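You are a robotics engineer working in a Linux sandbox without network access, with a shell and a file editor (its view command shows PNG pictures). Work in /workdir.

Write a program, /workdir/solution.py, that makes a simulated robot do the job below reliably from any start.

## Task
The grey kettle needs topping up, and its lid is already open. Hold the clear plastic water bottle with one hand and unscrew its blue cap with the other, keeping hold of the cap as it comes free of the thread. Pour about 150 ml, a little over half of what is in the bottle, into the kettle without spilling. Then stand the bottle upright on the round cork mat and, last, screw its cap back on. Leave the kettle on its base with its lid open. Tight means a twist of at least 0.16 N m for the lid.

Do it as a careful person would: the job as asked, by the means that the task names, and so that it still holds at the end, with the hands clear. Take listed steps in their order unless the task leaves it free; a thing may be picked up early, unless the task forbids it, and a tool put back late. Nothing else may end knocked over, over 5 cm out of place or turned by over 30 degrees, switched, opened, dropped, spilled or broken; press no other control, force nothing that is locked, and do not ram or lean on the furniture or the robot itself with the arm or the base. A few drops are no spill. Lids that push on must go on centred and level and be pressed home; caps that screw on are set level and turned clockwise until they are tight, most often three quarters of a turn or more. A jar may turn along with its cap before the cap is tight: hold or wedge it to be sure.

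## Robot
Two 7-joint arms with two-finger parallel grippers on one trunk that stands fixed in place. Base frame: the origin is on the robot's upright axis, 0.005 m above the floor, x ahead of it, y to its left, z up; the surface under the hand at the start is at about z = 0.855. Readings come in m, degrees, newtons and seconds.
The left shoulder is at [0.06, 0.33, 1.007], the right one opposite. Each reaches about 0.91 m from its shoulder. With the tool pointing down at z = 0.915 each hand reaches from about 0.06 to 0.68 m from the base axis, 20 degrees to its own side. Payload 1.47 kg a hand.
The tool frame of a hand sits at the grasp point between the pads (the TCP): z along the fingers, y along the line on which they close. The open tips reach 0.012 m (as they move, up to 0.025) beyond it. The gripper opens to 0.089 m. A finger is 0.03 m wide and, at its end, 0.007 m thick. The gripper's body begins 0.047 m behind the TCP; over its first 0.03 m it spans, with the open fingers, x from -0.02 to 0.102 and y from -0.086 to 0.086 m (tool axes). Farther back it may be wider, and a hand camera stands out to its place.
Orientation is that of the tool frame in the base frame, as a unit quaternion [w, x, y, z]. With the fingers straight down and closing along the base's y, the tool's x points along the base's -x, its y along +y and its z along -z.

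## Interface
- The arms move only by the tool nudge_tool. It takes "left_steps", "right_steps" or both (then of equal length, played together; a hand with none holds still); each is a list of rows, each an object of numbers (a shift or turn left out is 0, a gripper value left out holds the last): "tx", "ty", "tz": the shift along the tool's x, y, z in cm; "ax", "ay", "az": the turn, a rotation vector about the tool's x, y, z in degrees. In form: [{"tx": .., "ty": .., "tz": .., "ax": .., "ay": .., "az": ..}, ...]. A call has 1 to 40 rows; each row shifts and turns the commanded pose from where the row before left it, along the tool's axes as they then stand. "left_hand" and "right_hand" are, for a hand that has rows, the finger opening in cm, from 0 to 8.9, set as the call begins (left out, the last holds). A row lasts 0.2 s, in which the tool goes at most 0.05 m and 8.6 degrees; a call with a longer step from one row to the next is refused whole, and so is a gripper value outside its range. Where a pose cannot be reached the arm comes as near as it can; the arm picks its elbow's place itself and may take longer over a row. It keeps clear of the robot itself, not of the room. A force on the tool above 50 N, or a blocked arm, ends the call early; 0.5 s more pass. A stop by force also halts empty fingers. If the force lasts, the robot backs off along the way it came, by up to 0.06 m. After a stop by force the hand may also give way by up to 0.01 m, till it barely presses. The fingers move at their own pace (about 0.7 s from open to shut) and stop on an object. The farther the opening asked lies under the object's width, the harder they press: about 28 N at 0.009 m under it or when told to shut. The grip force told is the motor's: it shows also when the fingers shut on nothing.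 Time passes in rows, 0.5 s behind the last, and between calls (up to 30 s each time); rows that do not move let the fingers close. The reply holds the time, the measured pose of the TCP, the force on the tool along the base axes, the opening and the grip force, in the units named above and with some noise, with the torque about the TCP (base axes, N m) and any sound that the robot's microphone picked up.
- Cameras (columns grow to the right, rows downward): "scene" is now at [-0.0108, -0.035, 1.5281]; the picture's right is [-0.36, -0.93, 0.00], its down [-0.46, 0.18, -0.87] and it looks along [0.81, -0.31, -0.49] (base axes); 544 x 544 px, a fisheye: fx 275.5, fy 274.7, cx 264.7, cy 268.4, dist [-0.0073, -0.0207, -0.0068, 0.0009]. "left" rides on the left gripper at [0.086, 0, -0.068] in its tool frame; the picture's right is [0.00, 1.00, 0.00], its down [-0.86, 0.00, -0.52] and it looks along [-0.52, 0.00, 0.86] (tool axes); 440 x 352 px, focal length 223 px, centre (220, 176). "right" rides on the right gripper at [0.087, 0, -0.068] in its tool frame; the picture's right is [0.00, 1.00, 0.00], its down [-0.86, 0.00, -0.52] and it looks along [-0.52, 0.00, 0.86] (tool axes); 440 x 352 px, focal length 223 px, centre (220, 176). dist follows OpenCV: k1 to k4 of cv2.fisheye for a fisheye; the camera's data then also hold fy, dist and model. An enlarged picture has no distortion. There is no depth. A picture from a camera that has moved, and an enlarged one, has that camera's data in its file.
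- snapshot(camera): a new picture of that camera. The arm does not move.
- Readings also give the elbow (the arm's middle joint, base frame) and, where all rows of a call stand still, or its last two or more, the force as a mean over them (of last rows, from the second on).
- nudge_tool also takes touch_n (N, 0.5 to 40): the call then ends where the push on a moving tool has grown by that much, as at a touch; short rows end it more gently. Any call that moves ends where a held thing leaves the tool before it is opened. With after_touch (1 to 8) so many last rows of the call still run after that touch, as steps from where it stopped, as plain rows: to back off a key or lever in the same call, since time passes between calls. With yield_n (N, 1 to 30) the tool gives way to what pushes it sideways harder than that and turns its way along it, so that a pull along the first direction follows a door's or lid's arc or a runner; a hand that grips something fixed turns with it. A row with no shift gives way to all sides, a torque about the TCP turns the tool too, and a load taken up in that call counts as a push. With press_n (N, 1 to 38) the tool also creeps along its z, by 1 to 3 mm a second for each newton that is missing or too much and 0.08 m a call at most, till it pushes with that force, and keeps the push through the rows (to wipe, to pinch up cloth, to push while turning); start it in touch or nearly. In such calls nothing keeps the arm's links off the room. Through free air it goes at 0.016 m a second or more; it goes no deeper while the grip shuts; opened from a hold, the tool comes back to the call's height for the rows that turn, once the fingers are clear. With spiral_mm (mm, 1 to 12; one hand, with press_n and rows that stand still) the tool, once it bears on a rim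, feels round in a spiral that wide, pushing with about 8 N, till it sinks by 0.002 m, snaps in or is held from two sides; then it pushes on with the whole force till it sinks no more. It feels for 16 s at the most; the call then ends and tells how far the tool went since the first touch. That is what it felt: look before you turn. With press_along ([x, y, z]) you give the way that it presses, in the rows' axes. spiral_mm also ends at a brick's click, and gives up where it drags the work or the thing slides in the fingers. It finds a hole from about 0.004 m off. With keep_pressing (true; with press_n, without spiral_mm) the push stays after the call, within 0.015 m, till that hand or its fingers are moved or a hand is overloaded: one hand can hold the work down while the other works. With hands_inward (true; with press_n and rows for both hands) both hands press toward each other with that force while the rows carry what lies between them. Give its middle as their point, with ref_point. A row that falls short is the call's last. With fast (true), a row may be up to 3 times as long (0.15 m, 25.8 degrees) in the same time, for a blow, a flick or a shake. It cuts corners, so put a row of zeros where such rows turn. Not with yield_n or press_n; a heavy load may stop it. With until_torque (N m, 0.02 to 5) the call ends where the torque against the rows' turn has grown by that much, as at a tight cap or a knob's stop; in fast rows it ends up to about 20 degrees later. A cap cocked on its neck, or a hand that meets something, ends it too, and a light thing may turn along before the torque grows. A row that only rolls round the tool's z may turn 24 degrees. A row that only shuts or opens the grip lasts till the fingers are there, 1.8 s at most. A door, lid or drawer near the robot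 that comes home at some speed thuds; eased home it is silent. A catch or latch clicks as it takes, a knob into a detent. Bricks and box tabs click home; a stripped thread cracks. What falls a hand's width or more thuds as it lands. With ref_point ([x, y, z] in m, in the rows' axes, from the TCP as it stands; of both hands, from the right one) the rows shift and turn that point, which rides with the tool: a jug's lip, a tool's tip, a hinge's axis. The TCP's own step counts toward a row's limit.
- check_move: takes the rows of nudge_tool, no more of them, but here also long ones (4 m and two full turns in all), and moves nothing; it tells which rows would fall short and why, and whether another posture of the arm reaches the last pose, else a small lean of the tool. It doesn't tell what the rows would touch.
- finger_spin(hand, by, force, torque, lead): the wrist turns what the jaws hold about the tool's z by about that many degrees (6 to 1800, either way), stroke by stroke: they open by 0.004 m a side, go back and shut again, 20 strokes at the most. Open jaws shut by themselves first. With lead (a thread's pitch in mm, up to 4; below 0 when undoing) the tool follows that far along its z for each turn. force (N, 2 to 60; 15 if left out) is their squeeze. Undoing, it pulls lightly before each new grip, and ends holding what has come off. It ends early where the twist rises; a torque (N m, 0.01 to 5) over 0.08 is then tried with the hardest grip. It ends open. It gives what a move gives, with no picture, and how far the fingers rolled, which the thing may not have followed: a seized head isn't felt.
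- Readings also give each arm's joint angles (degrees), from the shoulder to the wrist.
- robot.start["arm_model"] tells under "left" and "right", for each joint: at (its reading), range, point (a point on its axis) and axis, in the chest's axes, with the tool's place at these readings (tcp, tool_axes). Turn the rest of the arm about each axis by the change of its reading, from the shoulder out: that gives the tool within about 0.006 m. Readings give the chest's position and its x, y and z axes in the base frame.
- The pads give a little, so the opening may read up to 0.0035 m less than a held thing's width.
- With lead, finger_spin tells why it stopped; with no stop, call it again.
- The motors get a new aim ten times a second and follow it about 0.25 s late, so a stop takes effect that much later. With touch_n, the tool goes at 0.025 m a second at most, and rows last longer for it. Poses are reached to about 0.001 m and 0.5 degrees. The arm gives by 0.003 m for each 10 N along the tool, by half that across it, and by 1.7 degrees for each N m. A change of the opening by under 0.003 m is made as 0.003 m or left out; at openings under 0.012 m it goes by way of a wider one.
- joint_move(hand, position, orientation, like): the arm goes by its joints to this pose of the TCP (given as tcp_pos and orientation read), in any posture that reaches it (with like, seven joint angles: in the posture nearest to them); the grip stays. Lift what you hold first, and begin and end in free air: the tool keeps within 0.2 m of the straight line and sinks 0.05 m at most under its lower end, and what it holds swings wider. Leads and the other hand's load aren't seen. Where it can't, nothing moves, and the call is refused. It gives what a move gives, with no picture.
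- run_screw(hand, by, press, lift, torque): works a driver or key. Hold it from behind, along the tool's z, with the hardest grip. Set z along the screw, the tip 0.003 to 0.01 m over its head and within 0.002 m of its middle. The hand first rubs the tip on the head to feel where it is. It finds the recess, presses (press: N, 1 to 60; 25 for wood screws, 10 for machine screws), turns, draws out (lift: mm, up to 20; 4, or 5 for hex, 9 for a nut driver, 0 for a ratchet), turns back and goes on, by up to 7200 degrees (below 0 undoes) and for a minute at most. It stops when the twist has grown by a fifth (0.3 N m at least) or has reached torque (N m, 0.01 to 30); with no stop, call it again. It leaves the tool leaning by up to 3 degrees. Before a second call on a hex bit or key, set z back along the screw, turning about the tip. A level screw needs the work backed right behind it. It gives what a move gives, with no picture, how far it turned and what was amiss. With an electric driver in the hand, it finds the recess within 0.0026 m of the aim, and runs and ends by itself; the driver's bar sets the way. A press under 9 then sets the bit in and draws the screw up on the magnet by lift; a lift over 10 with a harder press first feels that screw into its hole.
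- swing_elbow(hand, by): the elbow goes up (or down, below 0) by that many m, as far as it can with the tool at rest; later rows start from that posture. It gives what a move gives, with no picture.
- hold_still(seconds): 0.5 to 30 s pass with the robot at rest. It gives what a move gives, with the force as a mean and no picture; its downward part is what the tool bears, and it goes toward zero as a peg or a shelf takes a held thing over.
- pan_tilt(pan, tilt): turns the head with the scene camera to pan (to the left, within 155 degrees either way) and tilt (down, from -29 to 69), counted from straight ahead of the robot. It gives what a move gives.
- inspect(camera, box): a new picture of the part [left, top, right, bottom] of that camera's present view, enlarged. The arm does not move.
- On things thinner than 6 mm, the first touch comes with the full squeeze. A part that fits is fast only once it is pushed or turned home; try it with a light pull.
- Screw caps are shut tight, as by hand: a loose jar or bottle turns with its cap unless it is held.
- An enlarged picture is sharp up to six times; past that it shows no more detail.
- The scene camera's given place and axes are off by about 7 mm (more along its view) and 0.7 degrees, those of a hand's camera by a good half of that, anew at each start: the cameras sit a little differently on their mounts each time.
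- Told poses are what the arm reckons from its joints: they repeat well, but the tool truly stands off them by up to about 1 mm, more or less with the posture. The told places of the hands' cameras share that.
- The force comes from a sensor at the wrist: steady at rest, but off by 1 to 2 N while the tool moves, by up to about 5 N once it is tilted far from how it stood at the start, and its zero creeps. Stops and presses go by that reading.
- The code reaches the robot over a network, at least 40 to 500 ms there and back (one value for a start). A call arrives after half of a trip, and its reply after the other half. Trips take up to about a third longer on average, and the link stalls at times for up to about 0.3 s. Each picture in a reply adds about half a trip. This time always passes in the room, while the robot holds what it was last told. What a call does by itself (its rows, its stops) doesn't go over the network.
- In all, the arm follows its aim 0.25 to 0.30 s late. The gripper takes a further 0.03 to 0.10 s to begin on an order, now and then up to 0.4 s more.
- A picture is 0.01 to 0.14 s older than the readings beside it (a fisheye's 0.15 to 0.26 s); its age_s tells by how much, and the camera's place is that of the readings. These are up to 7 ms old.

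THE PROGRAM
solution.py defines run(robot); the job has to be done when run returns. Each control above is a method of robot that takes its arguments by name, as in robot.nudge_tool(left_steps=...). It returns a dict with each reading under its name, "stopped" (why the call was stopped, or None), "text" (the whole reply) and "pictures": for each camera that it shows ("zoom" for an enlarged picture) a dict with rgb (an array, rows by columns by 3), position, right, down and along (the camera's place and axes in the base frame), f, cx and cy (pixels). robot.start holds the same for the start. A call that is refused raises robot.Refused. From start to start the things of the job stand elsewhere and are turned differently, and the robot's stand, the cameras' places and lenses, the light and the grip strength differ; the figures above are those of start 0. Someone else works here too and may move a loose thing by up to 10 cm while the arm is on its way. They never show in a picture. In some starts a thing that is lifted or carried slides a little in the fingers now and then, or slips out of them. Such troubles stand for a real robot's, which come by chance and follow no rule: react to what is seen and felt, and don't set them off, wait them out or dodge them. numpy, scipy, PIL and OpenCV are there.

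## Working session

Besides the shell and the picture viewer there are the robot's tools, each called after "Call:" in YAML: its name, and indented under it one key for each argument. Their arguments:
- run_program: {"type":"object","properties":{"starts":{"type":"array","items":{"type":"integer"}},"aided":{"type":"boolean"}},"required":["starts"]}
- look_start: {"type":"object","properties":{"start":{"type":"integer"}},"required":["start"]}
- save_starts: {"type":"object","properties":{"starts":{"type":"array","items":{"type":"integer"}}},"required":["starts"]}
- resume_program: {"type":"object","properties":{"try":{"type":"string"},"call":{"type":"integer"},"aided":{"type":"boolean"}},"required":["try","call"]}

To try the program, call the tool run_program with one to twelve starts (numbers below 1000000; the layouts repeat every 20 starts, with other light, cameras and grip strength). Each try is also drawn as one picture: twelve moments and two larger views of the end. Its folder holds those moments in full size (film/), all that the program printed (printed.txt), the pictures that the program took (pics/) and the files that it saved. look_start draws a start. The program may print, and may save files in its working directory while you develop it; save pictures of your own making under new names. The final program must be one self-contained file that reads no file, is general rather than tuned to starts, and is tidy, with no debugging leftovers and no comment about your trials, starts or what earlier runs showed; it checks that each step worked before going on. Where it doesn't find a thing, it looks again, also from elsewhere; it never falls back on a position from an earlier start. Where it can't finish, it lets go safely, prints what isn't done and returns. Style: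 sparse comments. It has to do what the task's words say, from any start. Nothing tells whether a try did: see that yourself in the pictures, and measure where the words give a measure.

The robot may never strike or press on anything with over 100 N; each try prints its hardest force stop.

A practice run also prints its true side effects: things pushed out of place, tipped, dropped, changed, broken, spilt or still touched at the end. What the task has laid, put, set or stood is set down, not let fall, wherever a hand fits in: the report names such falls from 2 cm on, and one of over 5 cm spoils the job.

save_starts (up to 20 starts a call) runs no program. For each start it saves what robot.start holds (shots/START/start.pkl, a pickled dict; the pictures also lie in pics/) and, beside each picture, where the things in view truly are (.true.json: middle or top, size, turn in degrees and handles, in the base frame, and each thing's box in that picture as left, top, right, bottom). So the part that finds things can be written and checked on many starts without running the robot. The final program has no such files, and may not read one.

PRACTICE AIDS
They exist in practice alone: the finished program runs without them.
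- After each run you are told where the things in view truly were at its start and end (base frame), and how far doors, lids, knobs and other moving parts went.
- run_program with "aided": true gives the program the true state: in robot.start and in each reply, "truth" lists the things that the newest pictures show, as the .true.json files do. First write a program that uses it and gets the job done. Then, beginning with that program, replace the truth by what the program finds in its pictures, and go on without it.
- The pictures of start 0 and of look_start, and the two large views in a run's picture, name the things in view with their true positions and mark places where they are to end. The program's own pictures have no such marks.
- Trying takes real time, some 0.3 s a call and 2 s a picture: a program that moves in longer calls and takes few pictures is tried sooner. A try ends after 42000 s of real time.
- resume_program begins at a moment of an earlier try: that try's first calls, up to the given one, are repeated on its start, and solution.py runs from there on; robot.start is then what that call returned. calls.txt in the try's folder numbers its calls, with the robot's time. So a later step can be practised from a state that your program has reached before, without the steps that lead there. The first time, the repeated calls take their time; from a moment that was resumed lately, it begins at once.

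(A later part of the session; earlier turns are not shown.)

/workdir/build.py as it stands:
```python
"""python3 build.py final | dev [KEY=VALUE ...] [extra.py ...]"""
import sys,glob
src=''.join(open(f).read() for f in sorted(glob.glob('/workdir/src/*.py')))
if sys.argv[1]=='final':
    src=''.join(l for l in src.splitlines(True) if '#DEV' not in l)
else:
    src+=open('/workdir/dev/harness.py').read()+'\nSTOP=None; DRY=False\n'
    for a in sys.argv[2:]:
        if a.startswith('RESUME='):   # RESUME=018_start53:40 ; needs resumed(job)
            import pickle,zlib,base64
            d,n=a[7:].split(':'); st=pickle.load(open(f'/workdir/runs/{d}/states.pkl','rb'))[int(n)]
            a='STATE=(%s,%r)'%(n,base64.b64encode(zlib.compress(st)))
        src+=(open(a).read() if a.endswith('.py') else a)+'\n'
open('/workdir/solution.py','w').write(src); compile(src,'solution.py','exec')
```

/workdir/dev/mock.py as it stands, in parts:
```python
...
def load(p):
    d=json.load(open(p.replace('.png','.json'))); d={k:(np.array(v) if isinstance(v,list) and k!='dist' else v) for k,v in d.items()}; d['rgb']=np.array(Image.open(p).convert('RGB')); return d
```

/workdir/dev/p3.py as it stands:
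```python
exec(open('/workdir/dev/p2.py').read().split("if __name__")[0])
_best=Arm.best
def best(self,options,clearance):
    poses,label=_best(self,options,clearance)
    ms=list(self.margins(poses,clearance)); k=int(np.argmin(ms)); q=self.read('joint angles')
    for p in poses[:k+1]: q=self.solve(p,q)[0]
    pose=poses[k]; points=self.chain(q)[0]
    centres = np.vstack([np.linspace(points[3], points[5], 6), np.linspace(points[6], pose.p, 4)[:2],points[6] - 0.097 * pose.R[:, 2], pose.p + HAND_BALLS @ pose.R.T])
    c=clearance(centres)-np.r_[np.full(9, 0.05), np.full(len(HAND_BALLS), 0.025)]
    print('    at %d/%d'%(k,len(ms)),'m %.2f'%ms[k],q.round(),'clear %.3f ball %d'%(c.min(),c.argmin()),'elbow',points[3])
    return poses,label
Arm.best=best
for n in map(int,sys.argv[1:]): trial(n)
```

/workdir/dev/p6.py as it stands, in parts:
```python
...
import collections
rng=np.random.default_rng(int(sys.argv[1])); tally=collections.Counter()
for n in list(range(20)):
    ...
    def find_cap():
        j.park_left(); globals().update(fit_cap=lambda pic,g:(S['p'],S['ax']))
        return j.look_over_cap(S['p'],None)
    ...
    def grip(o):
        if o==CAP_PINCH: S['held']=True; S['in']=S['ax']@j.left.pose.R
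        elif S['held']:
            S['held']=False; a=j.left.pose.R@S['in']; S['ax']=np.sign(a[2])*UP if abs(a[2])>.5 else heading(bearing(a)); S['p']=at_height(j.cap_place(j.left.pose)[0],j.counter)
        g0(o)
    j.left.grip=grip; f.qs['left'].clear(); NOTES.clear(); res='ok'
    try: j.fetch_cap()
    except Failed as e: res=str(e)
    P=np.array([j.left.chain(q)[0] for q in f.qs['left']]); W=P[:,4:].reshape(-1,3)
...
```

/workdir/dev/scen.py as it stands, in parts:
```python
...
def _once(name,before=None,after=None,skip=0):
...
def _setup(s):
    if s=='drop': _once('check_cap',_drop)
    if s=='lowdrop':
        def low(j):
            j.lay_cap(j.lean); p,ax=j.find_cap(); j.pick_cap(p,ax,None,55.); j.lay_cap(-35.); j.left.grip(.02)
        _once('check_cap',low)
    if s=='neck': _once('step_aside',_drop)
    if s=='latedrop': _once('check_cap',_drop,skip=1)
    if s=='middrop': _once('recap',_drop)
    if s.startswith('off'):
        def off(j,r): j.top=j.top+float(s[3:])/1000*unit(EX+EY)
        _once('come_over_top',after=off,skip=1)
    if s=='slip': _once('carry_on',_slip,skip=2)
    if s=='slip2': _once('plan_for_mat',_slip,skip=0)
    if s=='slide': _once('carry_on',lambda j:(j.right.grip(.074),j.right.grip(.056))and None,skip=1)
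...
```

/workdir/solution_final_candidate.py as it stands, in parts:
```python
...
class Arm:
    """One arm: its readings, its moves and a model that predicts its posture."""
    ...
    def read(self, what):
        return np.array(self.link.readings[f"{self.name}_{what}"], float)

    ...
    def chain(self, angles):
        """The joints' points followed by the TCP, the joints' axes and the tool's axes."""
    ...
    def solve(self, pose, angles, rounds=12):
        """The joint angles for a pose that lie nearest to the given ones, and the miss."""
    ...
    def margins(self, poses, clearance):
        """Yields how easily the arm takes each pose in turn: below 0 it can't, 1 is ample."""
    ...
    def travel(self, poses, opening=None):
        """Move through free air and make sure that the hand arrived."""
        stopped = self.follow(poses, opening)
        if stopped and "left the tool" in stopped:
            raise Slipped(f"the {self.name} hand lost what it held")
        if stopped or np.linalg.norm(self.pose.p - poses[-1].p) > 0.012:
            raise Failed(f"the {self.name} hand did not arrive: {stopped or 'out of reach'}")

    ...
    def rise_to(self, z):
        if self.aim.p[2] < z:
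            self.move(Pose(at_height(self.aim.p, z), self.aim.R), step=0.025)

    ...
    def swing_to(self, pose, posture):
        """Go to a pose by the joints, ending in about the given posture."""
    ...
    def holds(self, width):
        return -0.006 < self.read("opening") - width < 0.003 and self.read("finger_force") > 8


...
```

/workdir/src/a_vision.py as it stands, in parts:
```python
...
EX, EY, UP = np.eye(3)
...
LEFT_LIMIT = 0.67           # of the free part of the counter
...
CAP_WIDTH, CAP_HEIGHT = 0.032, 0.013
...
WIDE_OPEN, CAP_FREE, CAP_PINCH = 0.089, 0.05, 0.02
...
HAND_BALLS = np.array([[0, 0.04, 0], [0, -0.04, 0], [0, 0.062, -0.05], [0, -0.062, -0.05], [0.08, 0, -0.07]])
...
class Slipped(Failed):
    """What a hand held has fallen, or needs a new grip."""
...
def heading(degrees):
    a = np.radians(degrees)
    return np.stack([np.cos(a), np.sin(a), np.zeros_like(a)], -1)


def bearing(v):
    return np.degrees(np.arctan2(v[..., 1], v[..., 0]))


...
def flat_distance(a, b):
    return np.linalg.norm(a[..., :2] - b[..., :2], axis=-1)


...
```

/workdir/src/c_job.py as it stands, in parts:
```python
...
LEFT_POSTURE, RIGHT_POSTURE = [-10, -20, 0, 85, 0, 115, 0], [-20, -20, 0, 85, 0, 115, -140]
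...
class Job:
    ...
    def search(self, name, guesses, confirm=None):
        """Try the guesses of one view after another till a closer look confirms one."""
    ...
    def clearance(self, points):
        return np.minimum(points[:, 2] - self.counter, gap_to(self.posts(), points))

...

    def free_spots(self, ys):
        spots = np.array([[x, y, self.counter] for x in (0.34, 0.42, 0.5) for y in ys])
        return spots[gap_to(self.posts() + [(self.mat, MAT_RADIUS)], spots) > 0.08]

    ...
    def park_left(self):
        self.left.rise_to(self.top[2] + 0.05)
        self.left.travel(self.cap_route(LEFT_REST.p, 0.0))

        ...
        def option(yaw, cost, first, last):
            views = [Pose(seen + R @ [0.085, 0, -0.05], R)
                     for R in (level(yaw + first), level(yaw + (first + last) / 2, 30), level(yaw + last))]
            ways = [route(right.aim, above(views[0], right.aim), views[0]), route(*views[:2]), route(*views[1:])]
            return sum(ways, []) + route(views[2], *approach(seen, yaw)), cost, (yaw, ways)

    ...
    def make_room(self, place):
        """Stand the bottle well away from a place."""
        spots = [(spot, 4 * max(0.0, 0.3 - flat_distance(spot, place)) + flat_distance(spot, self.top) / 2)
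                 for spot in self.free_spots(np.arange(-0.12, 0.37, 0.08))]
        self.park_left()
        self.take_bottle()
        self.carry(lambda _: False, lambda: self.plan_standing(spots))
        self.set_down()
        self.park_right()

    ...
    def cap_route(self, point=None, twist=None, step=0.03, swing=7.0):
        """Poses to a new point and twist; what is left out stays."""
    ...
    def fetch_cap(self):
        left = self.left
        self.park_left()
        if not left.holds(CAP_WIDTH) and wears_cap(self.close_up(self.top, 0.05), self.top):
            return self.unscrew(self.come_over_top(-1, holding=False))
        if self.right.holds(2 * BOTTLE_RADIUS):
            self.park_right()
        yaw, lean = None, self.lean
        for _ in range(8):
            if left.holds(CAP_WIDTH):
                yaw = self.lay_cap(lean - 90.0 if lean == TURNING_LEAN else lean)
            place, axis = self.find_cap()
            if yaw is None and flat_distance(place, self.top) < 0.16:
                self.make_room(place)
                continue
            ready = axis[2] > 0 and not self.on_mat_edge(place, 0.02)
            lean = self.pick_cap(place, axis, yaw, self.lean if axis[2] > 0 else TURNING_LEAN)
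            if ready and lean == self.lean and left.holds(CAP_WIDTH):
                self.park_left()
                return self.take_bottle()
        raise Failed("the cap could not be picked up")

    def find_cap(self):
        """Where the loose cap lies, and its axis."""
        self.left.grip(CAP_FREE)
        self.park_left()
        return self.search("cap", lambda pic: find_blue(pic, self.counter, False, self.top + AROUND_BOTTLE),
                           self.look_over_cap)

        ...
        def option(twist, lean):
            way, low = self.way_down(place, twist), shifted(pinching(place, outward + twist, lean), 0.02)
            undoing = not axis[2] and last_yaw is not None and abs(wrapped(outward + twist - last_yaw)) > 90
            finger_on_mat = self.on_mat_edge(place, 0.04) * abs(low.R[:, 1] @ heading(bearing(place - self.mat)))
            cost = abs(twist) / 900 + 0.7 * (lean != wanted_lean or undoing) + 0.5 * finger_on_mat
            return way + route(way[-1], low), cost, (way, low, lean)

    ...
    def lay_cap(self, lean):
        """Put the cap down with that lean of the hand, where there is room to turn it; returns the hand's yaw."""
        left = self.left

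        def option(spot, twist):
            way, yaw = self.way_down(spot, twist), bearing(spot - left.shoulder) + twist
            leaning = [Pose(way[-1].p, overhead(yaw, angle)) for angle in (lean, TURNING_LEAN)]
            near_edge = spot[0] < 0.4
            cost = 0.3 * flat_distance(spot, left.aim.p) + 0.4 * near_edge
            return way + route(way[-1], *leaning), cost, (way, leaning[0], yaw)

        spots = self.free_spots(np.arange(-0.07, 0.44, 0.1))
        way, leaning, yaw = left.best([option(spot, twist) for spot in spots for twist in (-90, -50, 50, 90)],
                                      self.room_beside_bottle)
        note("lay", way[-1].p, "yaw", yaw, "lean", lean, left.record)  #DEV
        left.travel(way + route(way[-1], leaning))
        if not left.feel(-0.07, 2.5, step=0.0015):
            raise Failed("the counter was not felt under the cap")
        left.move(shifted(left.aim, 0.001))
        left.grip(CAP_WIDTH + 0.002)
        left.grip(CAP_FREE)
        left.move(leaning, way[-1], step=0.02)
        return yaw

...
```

```bash
cd /workdir && python3 - <<'E'
p='dev/p6.py'; s=open(p).read()
s=s.replace("rng=np.random","""_best=Arm.best
def best(self,options,clearance):
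    try: return _best(self,options,clearance)
    except Failed:
        if 'v' in sys.argv:
            R=sorted([(min(ms:=list(self.margins(p,clearance)))-c,i,ms) for i,(p,c,l) in enumerate(options)],key=lambda r:-r[0])
            print('  now',self.read('joint angles').round())
            for v,i,ms in R[:3]:
                poses=options[i][0]; k=int(np.argmin(ms)); q=self.read('joint angles')
                for p in poses[:k+1]: q=self.solve(p,q)[0]
                pose=poses[k]; points=self.chain(q)[0]
                centres = np.vstack([np.linspace(points[3], points[5], 6), np.linspace(points[6], pose.p, 4)[:2],points[6] - 0.097 * pose.R[:, 2], pose.p + HAND_BALLS @ pose.R.T])
                c=clearance(centres)-np.r_[np.full(9, 0.05), np.full(len(HAND_BALLS), 0.025)]
                print('    %.2f at %d/%d'%(v,k,len(ms)),q.round(),'clear %.3f ball %d'%(c.min(),c.argmin()),poses[-1].p)
        raise
Arm.best=best
rng=np.random""",1)
open(p,'w').write(s)
E
for s in 1 2; do OMP_NUM_THREADS=1 timeout 570 python3 dev/p6.py $s 1 v > /tmp/p6_$s.txt 2>&1 & done; wait; cat /tmp/p6_[12].txt | sed 's/np.float64//g' | cut -c1-220; python3 -c "
import pickle;print(pickle.load(open('shots/0/start.pkl','rb'))['arm_model']['left']['range'])"
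```

```text
7 False [0.36 0.39] top [0.34 0.01] [0.97 0.25 0.  ] ok pot 0.10 [('pick', (-0.19)), ('lay', (0.96)), ('pick', (0.94)), ('lay', (1.0)), ('pick', (0.95)), ('lay', (1.0)), ('pick', (0.94)), ('lay', (1.0)), ('pick', (0.98))
  now [-124.  -14.  169.   67.    3.  100.   -2.]
    -0.41 at 17/20 [-140.   -7.  177.  127.   58.   41. -105.] clear 0.094 ball 10 [ 0.42 -0.05  0.9 ]
    -0.66 at 0/29 [-123.  -13.  168.   68.    3.   99.    5.] clear 0.130 ball 13 [ 0.42 -0.07  0.9 ]
    -0.66 at 0/24 [-123.  -13.  168.   68.    3.   99.    5.] clear 0.130 ball 13 [ 0.42 -0.06  0.9 ]
19 False [ 0.31 -0.05] top [0.5  0.36] [-0. -0. -1.] the left arm has no safe way pot 0.26 [('pick', (0.95)), ('lay', (0.97)), ('pick', (0.2)), ('lay', (1.0)), ('pick', (0.95)), ('lay', (1.0))]
Counter({'ok': 18, 'the left arm has no safe way': 1, 'pot': np.int64(0)})
  now [ 40. -54. -42. 154. -20.  73. -89.]
    -0.49 at 16/29 [ 69.  31. -43.  91.  -5.  90. -48.] clear -0.016 ball 11 [0.5  0.13 0.94]
    -0.87 at 37/42 [ -0. -28.  47. 143.  -6.  60. 100.] clear -0.017 ball 11 [0.34 0.13 0.94]
    -0.87 at 16/29 [ 67. -15. -11. 140. -37.  73. -52.] clear -0.017 ball 12 [0.34 0.13 0.94]
12 True [0.31 0.32] top [0.42 0.04] [-0. -0. -1.] the left arm has no safe way pot 0.12 [('pick', (0.46))]
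  now [-25.  -9.  -7. 132.  -1.  57. 132.]
    -1.04 at 35/36 [ 15.  -3.  25. 138. -77.  49. 124.] clear -0.036 ball 12 [0.5  0.13 0.93]
    -1.09 at 49/50 [   9.   -2.   -1.  138.   77.   50. -124.] clear -0.038 ball 7 [0.5  0.13 0.93]
    -1.33 at 41/48 [  9.  -5.   1. 130.  11.  49. -60.] clear -0.049 ball 11 [0.5  0.23 0.93]
17 True [0.41 0.55] top [0.42 0.2 ] [-0.96  0.29  0.  ] the left arm has no safe way pot 0.07 [('pick', (0.25))]
Counter({'ok': 17, 'the left arm has no safe way': 2, 'pot': np.int64(0)})
[[-175.0, 175.0], [-116.0, 118.0], [-175.0, 175.0], [-3.0, 181.0], [-175.0, 175.0], [-95.0, 178.0], [-175.0, 175.0]]
```

```bash
cd /workdir && python3 - <<'E'
p='src/c_job.py'; s=open(p).read()
def rep(a,b):
    global s
    assert s.count(a)==1,a
    s=s.replace(a,b)
rep('''        spots = self.free_spots(np.arange(-0.07, 0.44, 0.1))
        way, leaning, yaw = left.best([option(spot, twist) for spot in spots for twist in (-90, -50, 50, 90)],
                                      self.room_beside_bottle)
''','''        way, leaning, yaw = left.best([option(spot, twist) for spot in (*self.free_spots(), self.mat)
                                       for twist in (-90, -50, 50, 90)], self.room_beside_bottle)
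''')
rep("self.free_spots(np.arange(-0.12, 0.37, 0.08))","self.free_spots()")
rep('''    def free_spots(self, ys):
        spots = np.array([[x, y, self.counter] for x in (0.34, 0.42, 0.5) for y in ys])
''','''    def free_spots(self):
        spots = np.array([[x, y, self.counter] for x in (0.4, 0.5) for y in np.arange(-0.07, 0.44, 0.1)])
''')
rep('''            near_edge = spot[0] < 0.4
            cost = 0.3 * flat_distance(spot, left.aim.p) + 0.4 * near_edge
''','''            cost = 0.3 * flat_distance(spot, left.aim.p) + 0.4 * (spot is self.mat)
''')
rep('''        self.left.grip(CAP_FREE)
        self.park_left()
        return self.search("cap"''','''        self.left.grip(CAP_FREE)
        self.park_left()
        self.left.swing_to(self.left.aim, LEFT_POSTURE)
        return self.search("cap"''')
open(p,'w').write(s)
p='dev/p6.py'; s=open(p).read()
rep("j.park_left(); globals","j.park_left(); j.left.swing_to(j.left.aim, LEFT_POSTURE); globals")
rep("    try: j.fetch_cap()\n","    try:\n        j.fetch_cap(); j.left.holds=lambda w:True; j.left.grip=g0; Q=list(f.qs['left'])\n        for s in (() if late else (j.step_aside,j.pour,j.stand_on_mat))+(j.recap,): s()\n")
rep("except Failed as e: res=str(e)","except Failed as e: res=str(e)+' '+s.__name__")
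open(p,'w').write(s)
E
for s in 1 2 3 4 5 6; do OMP_NUM_THREADS=1 timeout 570 python3 dev/p6.py $s 1 > /tmp/p6_$s.txt 2>&1 & done; wait; cat /tmp/p6_*.txt | sed 's/np.float64//g' | grep -v ' ok pot' | cut -c1-220
```

```text
Counter({'ok': 19, 'pot': np.int64(0)})
Taking the cap again: the cap does not sit on the neck.
3 False [0.5  0.35] top [0.54 0.34] [0. 0. 1.] the left arm has no safe way recap pot 0.20 [('pick', (0.94)), ('lay', (0.94))]
Taking the cap again: the cap does not sit on the neck.
12 True [0.31 0.32] top [0.41 0.35] [-0. -0. -1.] the left arm has no safe way recap pot 0.09 [('pick', (0.46)), ('lay', (0.57)), ('pick', (0.9)), ('lay', (0.6)), ('pick', (0.98)), ('lay', (0.91))]
Taking the cap again: the cap slid in the fingers.
17 True [0.41 0.55] top [0.43 0.42] [-0.96  0.29  0.  ] the left arm has no safe way recap pot 0.07 [('pick', (0.25)), ('lay', (0.56)), ('pick', (0.69)), ('lay', (0.6)), ('pick', (0.94)), ('lay', (0.6)), ('pick', (0.98))
Counter({'ok': 16, 'the left arm has no safe way recap': 3, 'pot': np.int64(0)})
19 False [ 0.27 -0.24] top [0.49 0.17] [-0. -0. -1.] the left hand cannot reach the bottle's top recap pot 0.26 [('pick', (0.95)), ('lay', (0.1)), ('pick', (0.08)), ('lay', (0.18)), ('pick', (0.06))]
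Counter({'ok': 18, "the left hand cannot reach the bottle's top recap": 1, 'pot': np.int64(0)})
10 False [ 0.64 -0.08] top [ 0.41 -0.04] [0. 0. 1.] the left arm has no safe way uncap pot 0.26 []
19 False [ 0.41 -0.24] top [0.4  0.03] [0. 0. 1.] the left arm has no safe way uncap pot 0.26 []
Counter({'ok': 17, 'the left arm has no safe way uncap': 2, 'pot': np.int64(0)})
6 False [0.53 0.59] top [0.58 0.3 ] [-0. -0. -1.] the left arm has no safe way uncap pot 0.07 []
12 False [0.5  0.03] top [0.4  0.13] [0. 0. 1.] the cap could not be picked up uncap pot 0.20 []
15 False [0.59 0.26] top [ 0.34 -0.04] [0. 0. 1.] the cap slid in the fingers step_aside pot 0.26 [('pick', (0.88))]
Counter({'ok': 16, 'the left arm has no safe way uncap': 1, 'the cap could not be picked up uncap': 1, 'the cap slid in the fingers step_aside': 1, 'pot': np.int64(0)})
5 False [ 0.51 -0.06] top [0.4  0.23] [-0.86  0.52  0.  ] the left arm has no safe way uncap pot 0.26 []
11 False [ 0.63 -0.09] top [0.4  0.13] [0. 0. 1.] the left arm has no safe way uncap pot 0.25 []
Counter({'ok': 17, 'the left arm has no safe way uncap': 2, 'pot': np.int64(0)})
```

```bash
cd /workdir && python3 - <<'E'
p='src/c_job.py'; s=open(p).read()
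def rep(a,b):
    global s
    assert s.count(a)==1,a
    s=s.replace(a,b)
rep('''        for _ in range(8):
            if left.holds(CAP_WIDTH):
''','''        for attempt in range(9):
            if left.holds(CAP_WIDTH):
''')
rep("if yaw is None and flat_distance(place, self.top) < 0.16:","if attempt == 0 and flat_distance(place, self.top) < 0.16:")
open(p,'w').write(s)
p='dev/scen.py'; s=open(p).read()
rep("    if s=='neck':","""    if s in('beside','latebeside'):
        def beside(j):
            l=j.left; l.travel(j.cap_route(j.top+.04*UP,0.)); away=heading(bearing(l.shoulder-j.top)-50); l.travel(j.cap_route(j.top+.04*UP+.135*away,100.)); l.travel(j.cap_route(j.top-.19*UP+.135*away)); l.grip(.04); l.rise_to(j.top[2]+.05); l.grip(.02); raise Slipped('emulated')
        _once('step_aside' if s=='beside' else 'screw_on',beside)
    if s=='far':
        def far(j):
            l=j.left; l.travel(j.cap_route(np.array([.46,.4,1.0]),0.)); l.travel(j.cap_route(np.array([.55,.5,j.counter+.03]),90.)); l.grip(.04); l.travel(j.cap_route(np.array([.46,.4,1.0]))); l.grip(.02)
        _once('check_cap',far)
    if s=='neck':""")
open(p,'w').write(s)
E
python3 build.py dev DRY=True "SCEN={16:'far',0:'far',1:'beside',5:'beside',10:'beside',13:'beside',3:'latebeside',4:'latebeside',7:'latebeside',12:'latebeside',17:'latebeside',18:'drop'}" dev/scen.py
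```

```text
(no output)
```

Call:
run_program:
  starts: [156,160,161,165,150,153,163,164,167,152,157,158]
  aided: true

```text
start 156: the program ran to its end; ended at 208 s after 136 calls; force stops 0; side effects: none; picture: runs/028_start156/film.png
truly, at the start (base frame, m): large water bottle middle [0.292, 0.071, 0.979], turned 109.0 degrees; kettle middle [0.597, -0.206, 0.968], turned -87.0 degrees; cork trivet middle [0.473, 0.243, 0.86], turned 161.0 degrees; lid middle [0.292, 0.071, 1.101], turned 109.0 degrees; kettle lid middle [0.598, -0.228, 1.126], turned to 82.0 degrees (shut 0.0, open 82.0)
truly, at the end (base frame, m): large water bottle middle [0.475, 0.247, 0.991], turned 93.0 degrees; kettle middle [0.597, -0.206, 0.968], turned -87.0 degrees; cork trivet middle [0.473, 0.243, 0.86], turned 161.0 degrees; lid middle [0.475, 0.247, 1.113], turned -151.0 degrees; plastic beaker middle [0.671, 0.183, 0.914], turned -87.0 degrees; water heater gas cock middle [0.743, 0.586, 1.199], turned to -0.0 degrees (shut 0.0, open 90.0); seedling crate middle [0.767, 0.459, 1.03], turned -87.0 degrees; kettle lid middle [0.598, -0.228, 1.126], turned to 82.0 degrees (shut 0.0, open 82.0)
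truly, parts that move: kettle lid turns from 0 (shut) to 82 (open) degrees: 82 at the start, 82 to 82 on the way, 82 at the end; water heater igniter button slides from 0 (shut) to 2 (open) mm: -0 at the start, -0 to -0 on the way, -0 at the end; water heater knob turns from 0 (shut) to 170 (open) degrees: 0 at the start, 0 to 0 on the way, 0 at the end; water heater gas cock turns from 0 (shut) to 90 (open) degrees: -0 at the start, -0 to -0 on the way, -0 at the end; kettle switch turns from 0 (shut) to 14 (open) degrees: 0 at the start, 0 to 0 on the way, 0 at the end; kitchen top drawer slides from 0 (shut) to 384 (open) mm: 0 at the start, 0 to 0 on the way, 0 at the end; cooker gas cock turns from 0 (shut) to 90 (open) degrees: 90 at the start, 90 to 90 on the way, 90 at the end; kitchen third drawer slides from 0 (shut) to 384 (open) mm: 0 at the start, 0 to 0 on the way, 0 at the end
SCEN 16 far
Taking the cap again: the cap is not between the fingers.

start 160: the program ran to its end; ended at 396 s after 222 calls; force stops 0; side effects: none; picture: runs/028_start160/film.png
truly, at the start (base frame, m): large water bottle middle [0.549, -0.025, 0.979], turned -75.0 degrees; kettle middle [0.565, -0.309, 0.968], turned -93.0 degrees; cork trivet middle [0.407, 0.201, 0.86], turned -28.0 degrees; kettle lid middle [0.565, -0.331, 1.126], turned to 82.0 degrees (shut 0.0, open 82.0); lid middle [0.549, -0.025, 1.101], turned -75.0 degrees; left curtain middle [0.702, -0.248, 1.472], its own corners [[0.71, 0.186, 1.027], [0.664, -0.685, 1.021], [0.682, -0.689, 1.924], [0.726, 0.174, 1.924]], 5% lying open; kettle switch middle [0.467, -0.327, 0.892], turned to 0.0 degrees (shut 0.0, open 14.0)
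truly, at the end (base frame, m): large water bottle middle [0.412, 0.198, 0.991], turned -41.0 degrees; kettle middle [0.565, -0.309, 0.968], turned -93.0 degrees; cork trivet middle [0.407, 0.201, 0.86], turned -28.0 degrees; lid middle [0.412, 0.198, 1.113], turned 80.0 degrees; water heater igniter button middle [0.685, 0.531, 1.374], slid to -0.0 (shut 0.0, open 0.002); plastic beaker middle [0.655, 0.07, 0.914], turned -93.0 degrees; water heater knob middle [0.684, 0.626, 1.374], turned to 0.0 degrees (shut 0.0, open 170.0); flower pot middle [0.435, 0.749, 1.02], turned -93.0 degrees; water heater pilot gas button middle [0.694, 0.686, 1.374], slid to -0.0 (shut 0.0, open 0.002)
truly, parts that move: kettle lid turns from 0 (shut) to 82 (open) degrees: 82 at the start, 82 to 82 on the way, 82 at the end; kettle switch turns from 0 (shut) to 14 (open) degrees: 0 at the start, 0 to 0 on the way, 0 at the end; water heater igniter button slides from 0 (shut) to 2 (open) mm: -0 at the start, -0 to -0 on the way, -0 at the end; water heater knob turns from 0 (shut) to 170 (open) degrees: 0 at the start, 0 to 0 on the way, 0 at the end; water heater pilot gas button slides from 0 (shut) to 2 (open) mm: -0 at the start, -0 to -0 on the way, -0 at the end; kitchen top drawer slides from 0 (shut) to 384 (open) mm: 0 at the start, 0 to 0 on the way, 0 at the end; cooker gas cock turns from 0 (shut) to 90 (open) degrees: 90 at the start, 90 to 90 on the way, 90 at the end; water heater gas cock turns from 0 (shut) to 90 (open) degrees: -0 at the start, -0 to -0 on the way, -0 at the end
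SCEN 0 far
Taking the cap again: the cap is not between the fingers.

start 161: the program ran to its end; ended at 231 s after 125 calls; force stops 0; side effects: none; picture: runs/028_start161/film.png
truly, at the start (base frame, m): large water bottle middle [0.399, -0.023, 0.985], turned 122.0 degrees; kettle middle [0.647, -0.266, 0.974], turned -89.0 degrees; cork trivet middle [0.666, 0.273, 0.866], turned 9.0 degrees; lid middle [0.399, -0.023, 1.107], turned 122.0 degrees; kettle lid middle [0.648, -0.288, 1.132], turned to 82.0 degrees (shut 0.0, open 82.0)
truly, at the end (base frame, m): large water bottle middle [0.401, -0.023, 0.985], turned 121.0 degrees; kettle middle [0.647, -0.266, 0.974], turned -89.0 degrees; cork trivet middle [0.666, 0.273, 0.866], turned 9.0 degrees; kettle lid middle [0.648, -0.288, 1.132], turned to 82.0 degrees (shut 0.0, open 82.0); water heater igniter button middle [0.708, 0.581, 1.38], slid to -0.0 (shut 0.0, open 0.002); water heater knob middle [0.7, 0.676, 1.38], turned to 0.0 degrees (shut 0.0, open 170.0); flower pot middle [0.443, 0.78, 1.026], turned -89.0 degrees
truly, parts that move: kettle lid turns from 0 (shut) to 82 (open) degrees: 82 at the start, 82 to 82 on the way, 82 at the end; water heater igniter button slides from 0 (shut) to 2 (open) mm: -0 at the start, -0 to -0 on the way, -0 at the end; water heater knob turns from 0 (shut) to 170 (open) degrees: 0 at the start, 0 to 0 on the way, 0 at the end; kettle switch turns from 0 (shut) to 14 (open) degrees: 0 at the start, 0 to 0 on the way, 0 at the end; kitchen top drawer slides from 0 (shut) to 384 (open) mm: 0 at the start, 0 to 0 on the way, 0 at the end; pan cupboard right door turns from 0 (shut) to 100 (open) degrees: 0 at the start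, 0 to 0 on the way, 0 at the end
SCEN 1 beside
Taking the cap again: emulated.
Stopped: the cap was not found. Not done: unscrew the cap, pour the water, stand the bottle on the mat, screw the cap back on.

start 165: the program ran to its end; ended at 352 s after 223 calls; force stops 0; side effects: none; picture: runs/028_start165/film.png
truly, at the start (base frame, m): large water bottle middle [0.504, 0.04, 0.982], turned -34.0 degrees; kettle middle [0.614, -0.165, 0.971], turned -85.0 degrees; cork trivet middle [0.548, 0.232, 0.863], turned 83.0 degrees; lid middle [0.504, 0.04, 1.104], turned -34.0 degrees; kettle lid middle [0.617, -0.187, 1.13], turned to 82.0 degrees (shut 0.0, open 82.0)
truly, at the end (base frame, m): large water bottle middle [0.547, 0.237, 0.994], turned -16.0 degrees; kettle middle [0.614, -0.165, 0.971], turned -85.0 degrees; cork trivet middle [0.549, 0.233, 0.863], turned 83.0 degrees; lid middle [0.547, 0.237, 1.117], turned -97.0 degrees; plastic beaker middle [0.728, 0.23, 0.918], turned -85.0 degrees; kettle lid middle [0.617, -0.187, 1.13], turned to 82.0 degrees (shut 0.0, open 82.0); kettle base cord middle [0.759, 0.055, 0.863]; left curtain middle [0.741, -0.085, 1.476], its own corners [[0.685, 0.346, 1.031], [0.767, -0.523, 1.025], [0.786, -0.524, 1.928], [0.703, 0.336, 1.928]], 5% lying open; seedling crate middle [0.765, 0.505, 1.033], turned -85.0 degrees; water heater gas cock middle [0.737, 0.632, 1.202], turned to -0.0 degrees (shut 0.0, open 90.0)
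truly, parts that move: kettle lid turns from 0 (shut) to 82 (open) degrees: 82 at the start, 82 to 82 on the way, 82 at the end; water heater gas cock turns from 0 (shut) to 90 (open) degrees: -0 at the start, -0 to -0 on the way, -0 at the end; kettle switch turns from 0 (shut) to 14 (open) degrees: 0 at the start, 0 to 0 on the way, 0 at the end; cooker gas cock turns from 0 (shut) to 90 (open) degrees: 90 at the start, 90 to 90 on the way, 90 at the end; kitchen top drawer slides from 0 (shut) to 384 (open) mm: 0 at the start, 0 to 0 on the way, 0 at the end; pan cupboard right door turns from 0 (shut) to 100 (open) degrees: 0 at the start, 0 to 0 on the way, 0 at the end; water heater pilot gas button slides from 0 (shut) to 2 (open) mm: -0 at the start, -0 to -0 on the way, -0 at the end
SCEN 5 beside
Taking the cap again: emulated.

start 150: the program ran to its end; ended at 417 s after 260 calls; force stops 0; side effects: none; picture: runs/028_start150/film.png
truly, at the start (base frame, m): large water bottle middle [0.415, -0.044, 0.978], turned 45.0 degrees; kettle middle [0.643, -0.224, 0.967], turned -90.0 degrees; cork trivet middle [0.418, 0.194, 0.859], turned 172.0 degrees; lid middle [0.415, -0.044, 1.1], turned 45.0 degrees; kettle lid middle [0.644, -0.246, 1.125], turned to 82.0 degrees (shut 0.0, open 82.0)
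truly, at the end (base frame, m): large water bottle middle [0.422, 0.192, 0.99], turned 45.0 degrees; kettle middle [0.643, -0.224, 0.967], turned -90.0 degrees; cork trivet middle [0.418, 0.194, 0.859], turned 172.0 degrees; lid middle [0.422, 0.192, 1.112], turned 147.0 degrees; water heater igniter button middle [0.72, 0.621, 1.373], slid to -0.0 (shut 0.0, open 0.002)
truly, parts that move: kettle lid turns from 0 (shut) to 82 (open) degrees: 82 at the start, 81.9 to 82 on the way, 81.9 at the end; water heater igniter button slides from 0 (shut) to 2 (open) mm: -0 at the start, -0 to -0 on the way, -0 at the end; kettle switch turns from 0 (shut) to 14 (open) degrees: 0 at the start, 0 to 0 on the way, 0 at the end; kitchen top drawer slides from 0 (shut) to 384 (open) mm: 0 at the start, 0 to 0 on the way, 0 at the end; pan cupboard right door turns from 0 (shut) to 100 (open) degrees: 0 at the start, 0 to 0 on the way, 0 at the end; kitchen third drawer slides from 0 (shut) to 384 (open) mm: 0 at the start, 0 to 0 on the way, 0 at the end; water heater gas cock turns from 0 (shut) to 90 (open) degrees: -0 at the start, -0 to -0 on the way, -0 at the end; water heater knob turns from 0 (shut) to 170 (open) degrees: 0 at the start, 0 to 0 on the way, 0 at the end
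SCEN 10 beside
Taking the cap again: emulated.

start 153: the program ran to its end; ended at 271 s after 192 calls; force stops 0; side effects: none; picture: runs/028_start153/film.png
truly, at the start (base frame, m): large water bottle middle [0.319, 0.139, 0.979], turned -131.0 degrees; kettle middle [0.577, -0.272, 0.968], turned -94.0 degrees; cork trivet middle [0.465, 0.181, 0.86], turned 178.0 degrees; lid middle [0.319, 0.139, 1.101], turned -131.0 degrees; kettle lid middle [0.576, -0.294, 1.126], turned to 82.0 degrees (shut 0.0, open 82.0)
truly, at the end (base frame, m): large water bottle middle [0.465, 0.183, 0.991], turned -143.0 degrees; kettle middle [0.577, -0.272, 0.968], turned -94.0 degrees; cork trivet middle [0.465, 0.181, 0.86], turned 178.0 degrees; lid middle [0.465, 0.183, 1.113], turned -65.0 degrees; water heater igniter button middle [0.712, 0.565, 1.374], slid to -0.0 (shut 0.0, open 0.002); plastic beaker middle [0.737, 0.1, 0.914], turned -94.0 degrees; water heater knob middle [0.713, 0.66, 1.374], turned to 0.0 degrees (shut 0.0, open 170.0)
truly, parts that move: kettle lid turns from 0 (shut) to 82 (open) degrees: 82 at the start, 82 to 82 on the way, 82 at the end; water heater igniter button slides from 0 (shut) to 2 (open) mm: -0 at the start, -0 to -0 on the way, -0 at the end; water heater knob turns from 0 (shut) to 170 (open) degrees: 0 at the start, 0 to 0 on the way, 0 at the end; kettle switch turns from 0 (shut) to 14 (open) degrees: 0 at the start, 0 to 0 on the way, 0 at the end; kitchen top drawer slides from 0 (shut) to 384 (open) mm: 0 at the start, 0 to 0 on the way, 0 at the end; pan cupboard right door turns from 0 (shut) to 100 (open) degrees: 0 at the start, 0 to 0 on the way, 0 at the end; water heater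 gas cock turns from 0 (shut) to 90 (open) degrees: -0 at the start, -0 to -0 on the way, -0 at the end; cooker gas cock turns from 0 (shut) to 90 (open) degrees: 90 at the start, 90 to 90 on the way, 90 at the end
SCEN 13 beside
Taking the cap again: emulated.

start 163: the program ran to its end; ended at 326 s after 201 calls; force stops 0; side effects: big water bottle/cap on the floor; picture: runs/028_start163/film.png
truly, at the start (base frame, m): large water bottle middle [0.602, 0.124, 0.982], turned 127.0 degrees; kettle middle [0.56, -0.269, 0.971], turned -96.0 degrees; cork trivet middle [0.541, 0.344, 0.863], turned 161.0 degrees; kettle lid middle [0.559, -0.291, 1.129], turned to 82.0 degrees (shut 0.0, open 82.0); lid middle [0.602, 0.124, 1.104], turned 127.0 degrees
truly, at the end (base frame, m): large water bottle middle [0.54, 0.342, 0.994], turned 144.0 degrees; kettle middle [0.56, -0.269, 0.971], turned -96.0 degrees; cork trivet middle [0.541, 0.345, 0.863], turned 161.0 degrees; kettle lid middle [0.559, -0.291, 1.129], turned to 82.0 degrees (shut 0.0, open 82.0); water heater igniter button middle [0.72, 0.564, 1.377], slid to -0.0 (shut 0.0, open 0.002); water heater knob middle [0.723, 0.659, 1.377], turned to 0.0 degrees (shut 0.0, open 170.0); kettle switch middle [0.462, -0.283, 0.895], turned to 0.0 degrees (shut 0.0, open 14.0)
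truly, parts that move: kettle lid turns from 0 (shut) to 82 (open) degrees: 82 at the start, 82 to 82 on the way, 82 at the end; water heater knob turns from 0 (shut) to 170 (open) degrees: 0 at the start, 0 to 0 on the way, 0 at the end; kettle switch turns from 0 (shut) to 14 (open) degrees: 0 at the start, 0 to 0 on the way, 0 at the end; water heater igniter button slides from 0 (shut) to 2 (open) mm: -0 at the start, -0 to -0 on the way, -0 at the end; water heater gas cock turns from 0 (shut) to 90 (open) degrees: -0 at the start, -0 to -0 on the way, -0 at the end; cooker gas cock turns from 0 (shut) to 90 (open) degrees: 90 at the start, 90 to 90 on the way, 90 at the end; kitchen top drawer slides from 0 (shut) to 384 (open) mm: 0 at the start, 0 to 0 on the way, 0 at the end; pan cupboard left door turns from 0 (shut) to 88 (open) degrees: 0 at the start, 0 to 0 on the way, 0 at the end
SCEN 3 latebeside
Taking the cap again: emulated.
Taking the cap again: the left hand lost what it held.
Stopped: the cap was not found. Not done: screw the cap back on.

start 164: the program ran to its end; ended at 350 s after 206 calls; force stops 0; side effects: none; picture: runs/028_start164/film.png
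truly, at the start (base frame, m): large water bottle middle [0.422, -0.032, 0.982], turned -53.0 degrees; kettle middle [0.658, -0.17, 0.971], turned -87.0 degrees; cork trivet middle [0.416, 0.214, 0.863], turned 126.0 degrees; lid middle [0.422, -0.032, 1.104], turned -53.0 degrees; kettle lid middle [0.66, -0.192, 1.13], turned to 82.0 degrees (shut 0.0, open 82.0); kettle switch middle [0.563, -0.199, 0.895], turned to 0.0 degrees (shut 0.0, open 14.0)
truly, at the end (base frame, m): large water bottle middle [0.409, 0.217, 0.994], turned -54.0 degrees; kettle middle [0.658, -0.17, 0.971], turned -87.0 degrees; cork trivet middle [0.416, 0.214, 0.863], turned 126.0 degrees; lid middle [0.409, 0.217, 1.117], turned 70.0 degrees; water heater igniter button middle [0.69, 0.678, 1.378], slid to -0.0 (shut 0.0, open 0.002); kettle lid middle [0.66, -0.192, 1.13], turned to 82.0 degrees (shut 0.0, open 82.0)
truly, parts that move: kettle lid turns from 0 (shut) to 82 (open) degrees: 82 at the start, 82 to 82 on the way, 82 at the end; kettle switch turns from 0 (shut) to 14 (open) degrees: 0 at the start, 0 to 0 on the way, 0 at the end; water heater igniter button slides from 0 (shut) to 2 (open) mm: -0 at the start, -0 to -0 on the way, -0 at the end; kitchen top drawer slides from 0 (shut) to 384 (open) mm: 0 at the start, 0 to 0 on the way, 0 at the end; kitchen third drawer slides from 0 (shut) to 384 (open) mm: 0 at the start, 0 to 0 on the way, 0 at the end; cooker gas cock turns from 0 (shut) to 90 (open) degrees: 90 at the start, 90 to 90 on the way, 90 at the end; pan cupboard right door turns from 0 (shut) to 100 (open) degrees: 0 at the start, 0 to 0 on the way, 0 at the end
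SCEN 4 latebeside
Taking the cap again: emulated.

start 167: the program ran to its end; ended at 203 s after 119 calls; force stops 0; side effects: none; picture: runs/028_start167/film.png
truly, at the start (base frame, m): large water bottle middle [0.342, 0.015, 0.976], turned 92.0 degrees; kettle middle [0.577, -0.262, 0.965], turned -91.0 degrees; cork trivet middle [0.418, 0.292, 0.857], turned -60.0 degrees; lid middle [0.342, 0.015, 1.098], turned 92.0 degrees; kettle lid middle [0.577, -0.284, 1.124], turned to 82.0 degrees (shut 0.0, open 82.0)
truly, at the end (base frame, m): large water bottle middle [0.34, 0.015, 0.976], turned 93.0 degrees; kettle middle [0.577, -0.262, 0.965], turned -91.0 degrees; cork trivet middle [0.418, 0.292, 0.857], turned -60.0 degrees; kettle lid middle [0.577, -0.284, 1.124], turned to 82.0 degrees (shut 0.0, open 82.0); water heater igniter button middle [0.666, 0.582, 1.372], slid to -0.0 (shut 0.0, open 0.002); flower pot middle [0.408, 0.79, 1.017], turned -91.0 degrees; water heater gas cock middle [0.786, 0.516, 1.196], turned to -0.0 degrees (shut 0.0, open 90.0)
truly, parts that move: kettle lid turns from 0 (shut) to 82 (open) degrees: 82 at the start, 82 to 82 on the way, 82 at the end; water heater igniter button slides from 0 (shut) to 2 (open) mm: -0 at the start, -0 to -0 on the way, -0 at the end; water heater knob turns from 0 (shut) to 170 (open) degrees: 0 at the start, 0 to 0 on the way, 0 at the end; water heater pilot gas button slides from 0 (shut) to 2 (open) mm: -0 at the start, -0 to -0 on the way, -0 at the end; water heater gas cock turns from 0 (shut) to 90 (open) degrees: -0 at the start, -0 to -0 on the way, -0 at the end; kettle switch turns from 0 (shut) to 14 (open) degrees: 0 at the start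, 0 to 0 on the way, 0 at the end; kitchen top drawer slides from 0 (shut) to 384 (open) mm: 0 at the start, 0 to 0 on the way, 0 at the end; pan cupboard right door turns from 0 (shut) to 100 (open) degrees: 0 at the start, 0 to 0 on the way, 0 at the end
SCEN 7 latebeside
Taking the cap again: the left hand lost what it held.
Stopped: the cap was not found. Not done: unscrew the cap, pour the water, stand the bottle on the mat, screw the cap back on.

start 152: the program ran to its end; ended at 345 s after 213 calls; force stops 0; side effects: none; picture: runs/028_start152/film.png
truly, at the start (base frame, m): large water bottle middle [0.559, 0.086, 0.976], turned 157.0 degrees; kettle middle [0.616, -0.195, 0.964], turned -91.0 degrees; cork trivet middle [0.411, 0.346, 0.857], turned 73.0 degrees; lid middle [0.559, 0.086, 1.098], turned 157.0 degrees; kettle lid middle [0.616, -0.216, 1.123], turned to 82.0 degrees (shut 0.0, open 82.0)
truly, at the end (base frame, m): large water bottle middle [0.412, 0.342, 0.988], turned -176.0 degrees; kettle middle [0.616, -0.195, 0.964], turned -91.0 degrees; cork trivet middle [0.411, 0.346, 0.857], turned 73.0 degrees; lid middle [0.412, 0.342, 1.11], turned -20.0 degrees; water heater igniter button middle [0.703, 0.65, 1.371], slid to -0.0 (shut 0.0, open 0.002); plastic beaker middle [0.735, 0.187, 0.911], turned -91.0 degrees
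truly, parts that move: kettle lid turns from 0 (shut) to 82 (open) degrees: 82 at the start, 82 to 82 on the way, 82 at the end; water heater igniter button slides from 0 (shut) to 2 (open) mm: -0 at the start, -0 to -0 on the way, -0 at the end; kettle switch turns from 0 (shut) to 14 (open) degrees: 0 at the start, 0 to 0 on the way, 0 at the end; kitchen top drawer slides from 0 (shut) to 384 (open) mm: 0 at the start, 0 to 0 on the way, 0 at the end; water heater gas cock turns from 0 (shut) to 90 (open) degrees: -0 at the start, -0 to -0 on the way, -0 at the end; cooker gas cock turns from 0 (shut) to 90 (open) degrees: 90 at the start, 90 to 90 on the way, 90 at the end; water heater knob turns from 0 (shut) to 170 (open) degrees: 0 at the start, 0 to 0 on the way, 0 at the end
SCEN 12 latebeside
Taking the cap again: emulated.

start 157: the program ran to its end; ended at 287 s after 213 calls; force stops 0; side effects: none; picture: runs/028_start157/film.png
truly, at the start (base frame, m): large water bottle middle [0.383, -0.061, 0.984], turned 165.0 degrees; kettle middle [0.596, -0.187, 0.973], turned -89.0 degrees; cork trivet middle [0.432, 0.417, 0.865], turned 0.0 degrees; lid middle [0.383, -0.061, 1.106], turned 165.0 degrees; kettle lid middle [0.597, -0.209, 1.131], turned to 82.0 degrees (shut 0.0, open 82.0); kettle switch middle [0.499, -0.212, 0.897], turned to 0.0 degrees (shut 0.0, open 14.0)
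truly, at the end (base frame, m): large water bottle middle [0.441, 0.421, 0.996], turned 162.0 degrees; kettle middle [0.596, -0.187, 0.973], turned -89.0 degrees; cork trivet middle [0.432, 0.417, 0.865], turned 0.0 degrees; lid middle [0.441, 0.421, 1.118], turned -56.0 degrees; water heater gas cock middle [0.782, 0.597, 1.204], turned to -0.0 degrees (shut 0.0, open 90.0); seedling crate middle [0.8, 0.469, 1.035], turned -89.0 degrees; pot lid middle [0.528, 0.661, 0.877], turned -89.0 degrees
truly, parts that move: kettle lid turns from 0 (shut) to 82 (open) degrees: 82 at the start, 82 to 82 on the way, 82 at the end; kettle switch turns from 0 (shut) to 14 (open) degrees: 0 at the start, 0 to 0 on the way, 0 at the end; kitchen top drawer slides from 0 (shut) to 384 (open) mm: 0 at the start, 0 to 0 on the way, 0 at the end; kitchen third drawer slides from 0 (shut) to 384 (open) mm: 0 at the start, 0 to 0 on the way, 0 at the end; water heater gas cock turns from 0 (shut) to 90 (open) degrees: -0 at the start, -0 to -0 on the way, -0 at the end
SCEN 17 latebeside
Taking the cap again: emulated.

start 158: the program ran to its end; ended at 307 s after 190 calls; force stops 0; side effects: none; picture: runs/028_start158/film.png
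truly, at the start (base frame, m): large water bottle middle [0.34, -0.112, 0.994], turned -145.0 degrees; kettle middle [0.544, -0.306, 0.983], turned -96.0 degrees; cork trivet middle [0.545, 0.145, 0.875], turned 105.0 degrees; lid middle [0.34, -0.112, 1.116], turned -145.0 degrees; kettle lid middle [0.542, -0.328, 1.141], turned to 82.0 degrees (shut 0.0, open 82.0); kettle switch middle [0.445, -0.32, 0.907], turned to 0.0 degrees (shut 0.0, open 14.0); left curtain middle [0.683, -0.252, 1.487], its own corners [[0.709, 0.182, 1.042], [0.626, -0.686, 1.037], [0.644, -0.691, 1.94], [0.725, 0.169, 1.939]], 5% lying open
truly, at the end (base frame, m): large water bottle middle [0.34, -0.111, 0.994], turned -145.0 degrees; kettle middle [0.544, -0.306, 0.983], turned -96.0 degrees; cork trivet middle [0.545, 0.145, 0.875], turned 105.0 degrees; kettle lid middle [0.542, -0.328, 1.141], turned to 82.0 degrees (shut 0.0, open 82.0); water heater igniter button middle [0.7, 0.528, 1.389], slid to -0.0 (shut 0.0, open 0.002); water heater knob middle [0.703, 0.623, 1.389], turned to 0.0 degrees (shut 0.0, open 170.0); kettle switch middle [0.445, -0.32, 0.907], turned to 0.0 degrees (shut 0.0, open 14.0); flower pot middle [0.46, 0.756, 1.035], turned -96.0 degrees; lid middle [0.407, 0.411, 0.884], turned 17.0 degrees; water heater pilot gas button middle [0.716, 0.682, 1.389], slid to -0.0 (shut 0.0, open 0.002); left curtain middle [0.683, -0.252, 1.487], its own corners [[0.709, 0.182, 1.042], [0.626, -0.686, 1.037], [0.644, -0.691, 1.94], [0.725, 0.169, 1.939]], 5% lying open
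truly, parts that move: kettle lid turns from 0 (shut) to 82 (open) degrees: 82 at the start, 82 to 82 on the way, 82 at the end; kettle switch turns from 0 (shut) to 14 (open) degrees: 0 at the start, 0 to 0 on the way, 0 at the end; water heater igniter button slides from 0 (shut) to 2 (open) mm: -0 at the start, -0 to -0 on the way, -0 at the end; water heater knob turns from 0 (shut) to 170 (open) degrees: 0 at the start, 0 to 0 on the way, 0 at the end; water heater pilot gas button slides from 0 (shut) to 2 (open) mm: -0 at the start, -0 to -0 on the way, -0 at the end; kitchen top drawer slides from 0 (shut) to 384 (open) mm: 0 at the start, 0 to 0 on the way, 0 at the end; kitchen third drawer slides from 0 (shut) to 384 (open) mm: 0 at the start, 0 to 0 on the way, 0 at the end; water heater gas cock turns from 0 (shut) to 90 (open) degrees: -0 at the start, -0 to -0 on the way, -0 at the end
SCEN 18 drop
Taking the cap again: the cap is not between the fingers.
Taking the cap again: the cap slid in the fingers.
Taking the cap again: the left hand lost what it held.
Stopped: the cap was not found. Not done: unscrew the cap, pour the water, stand the bottle on the mat, screw the cap back on.
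```

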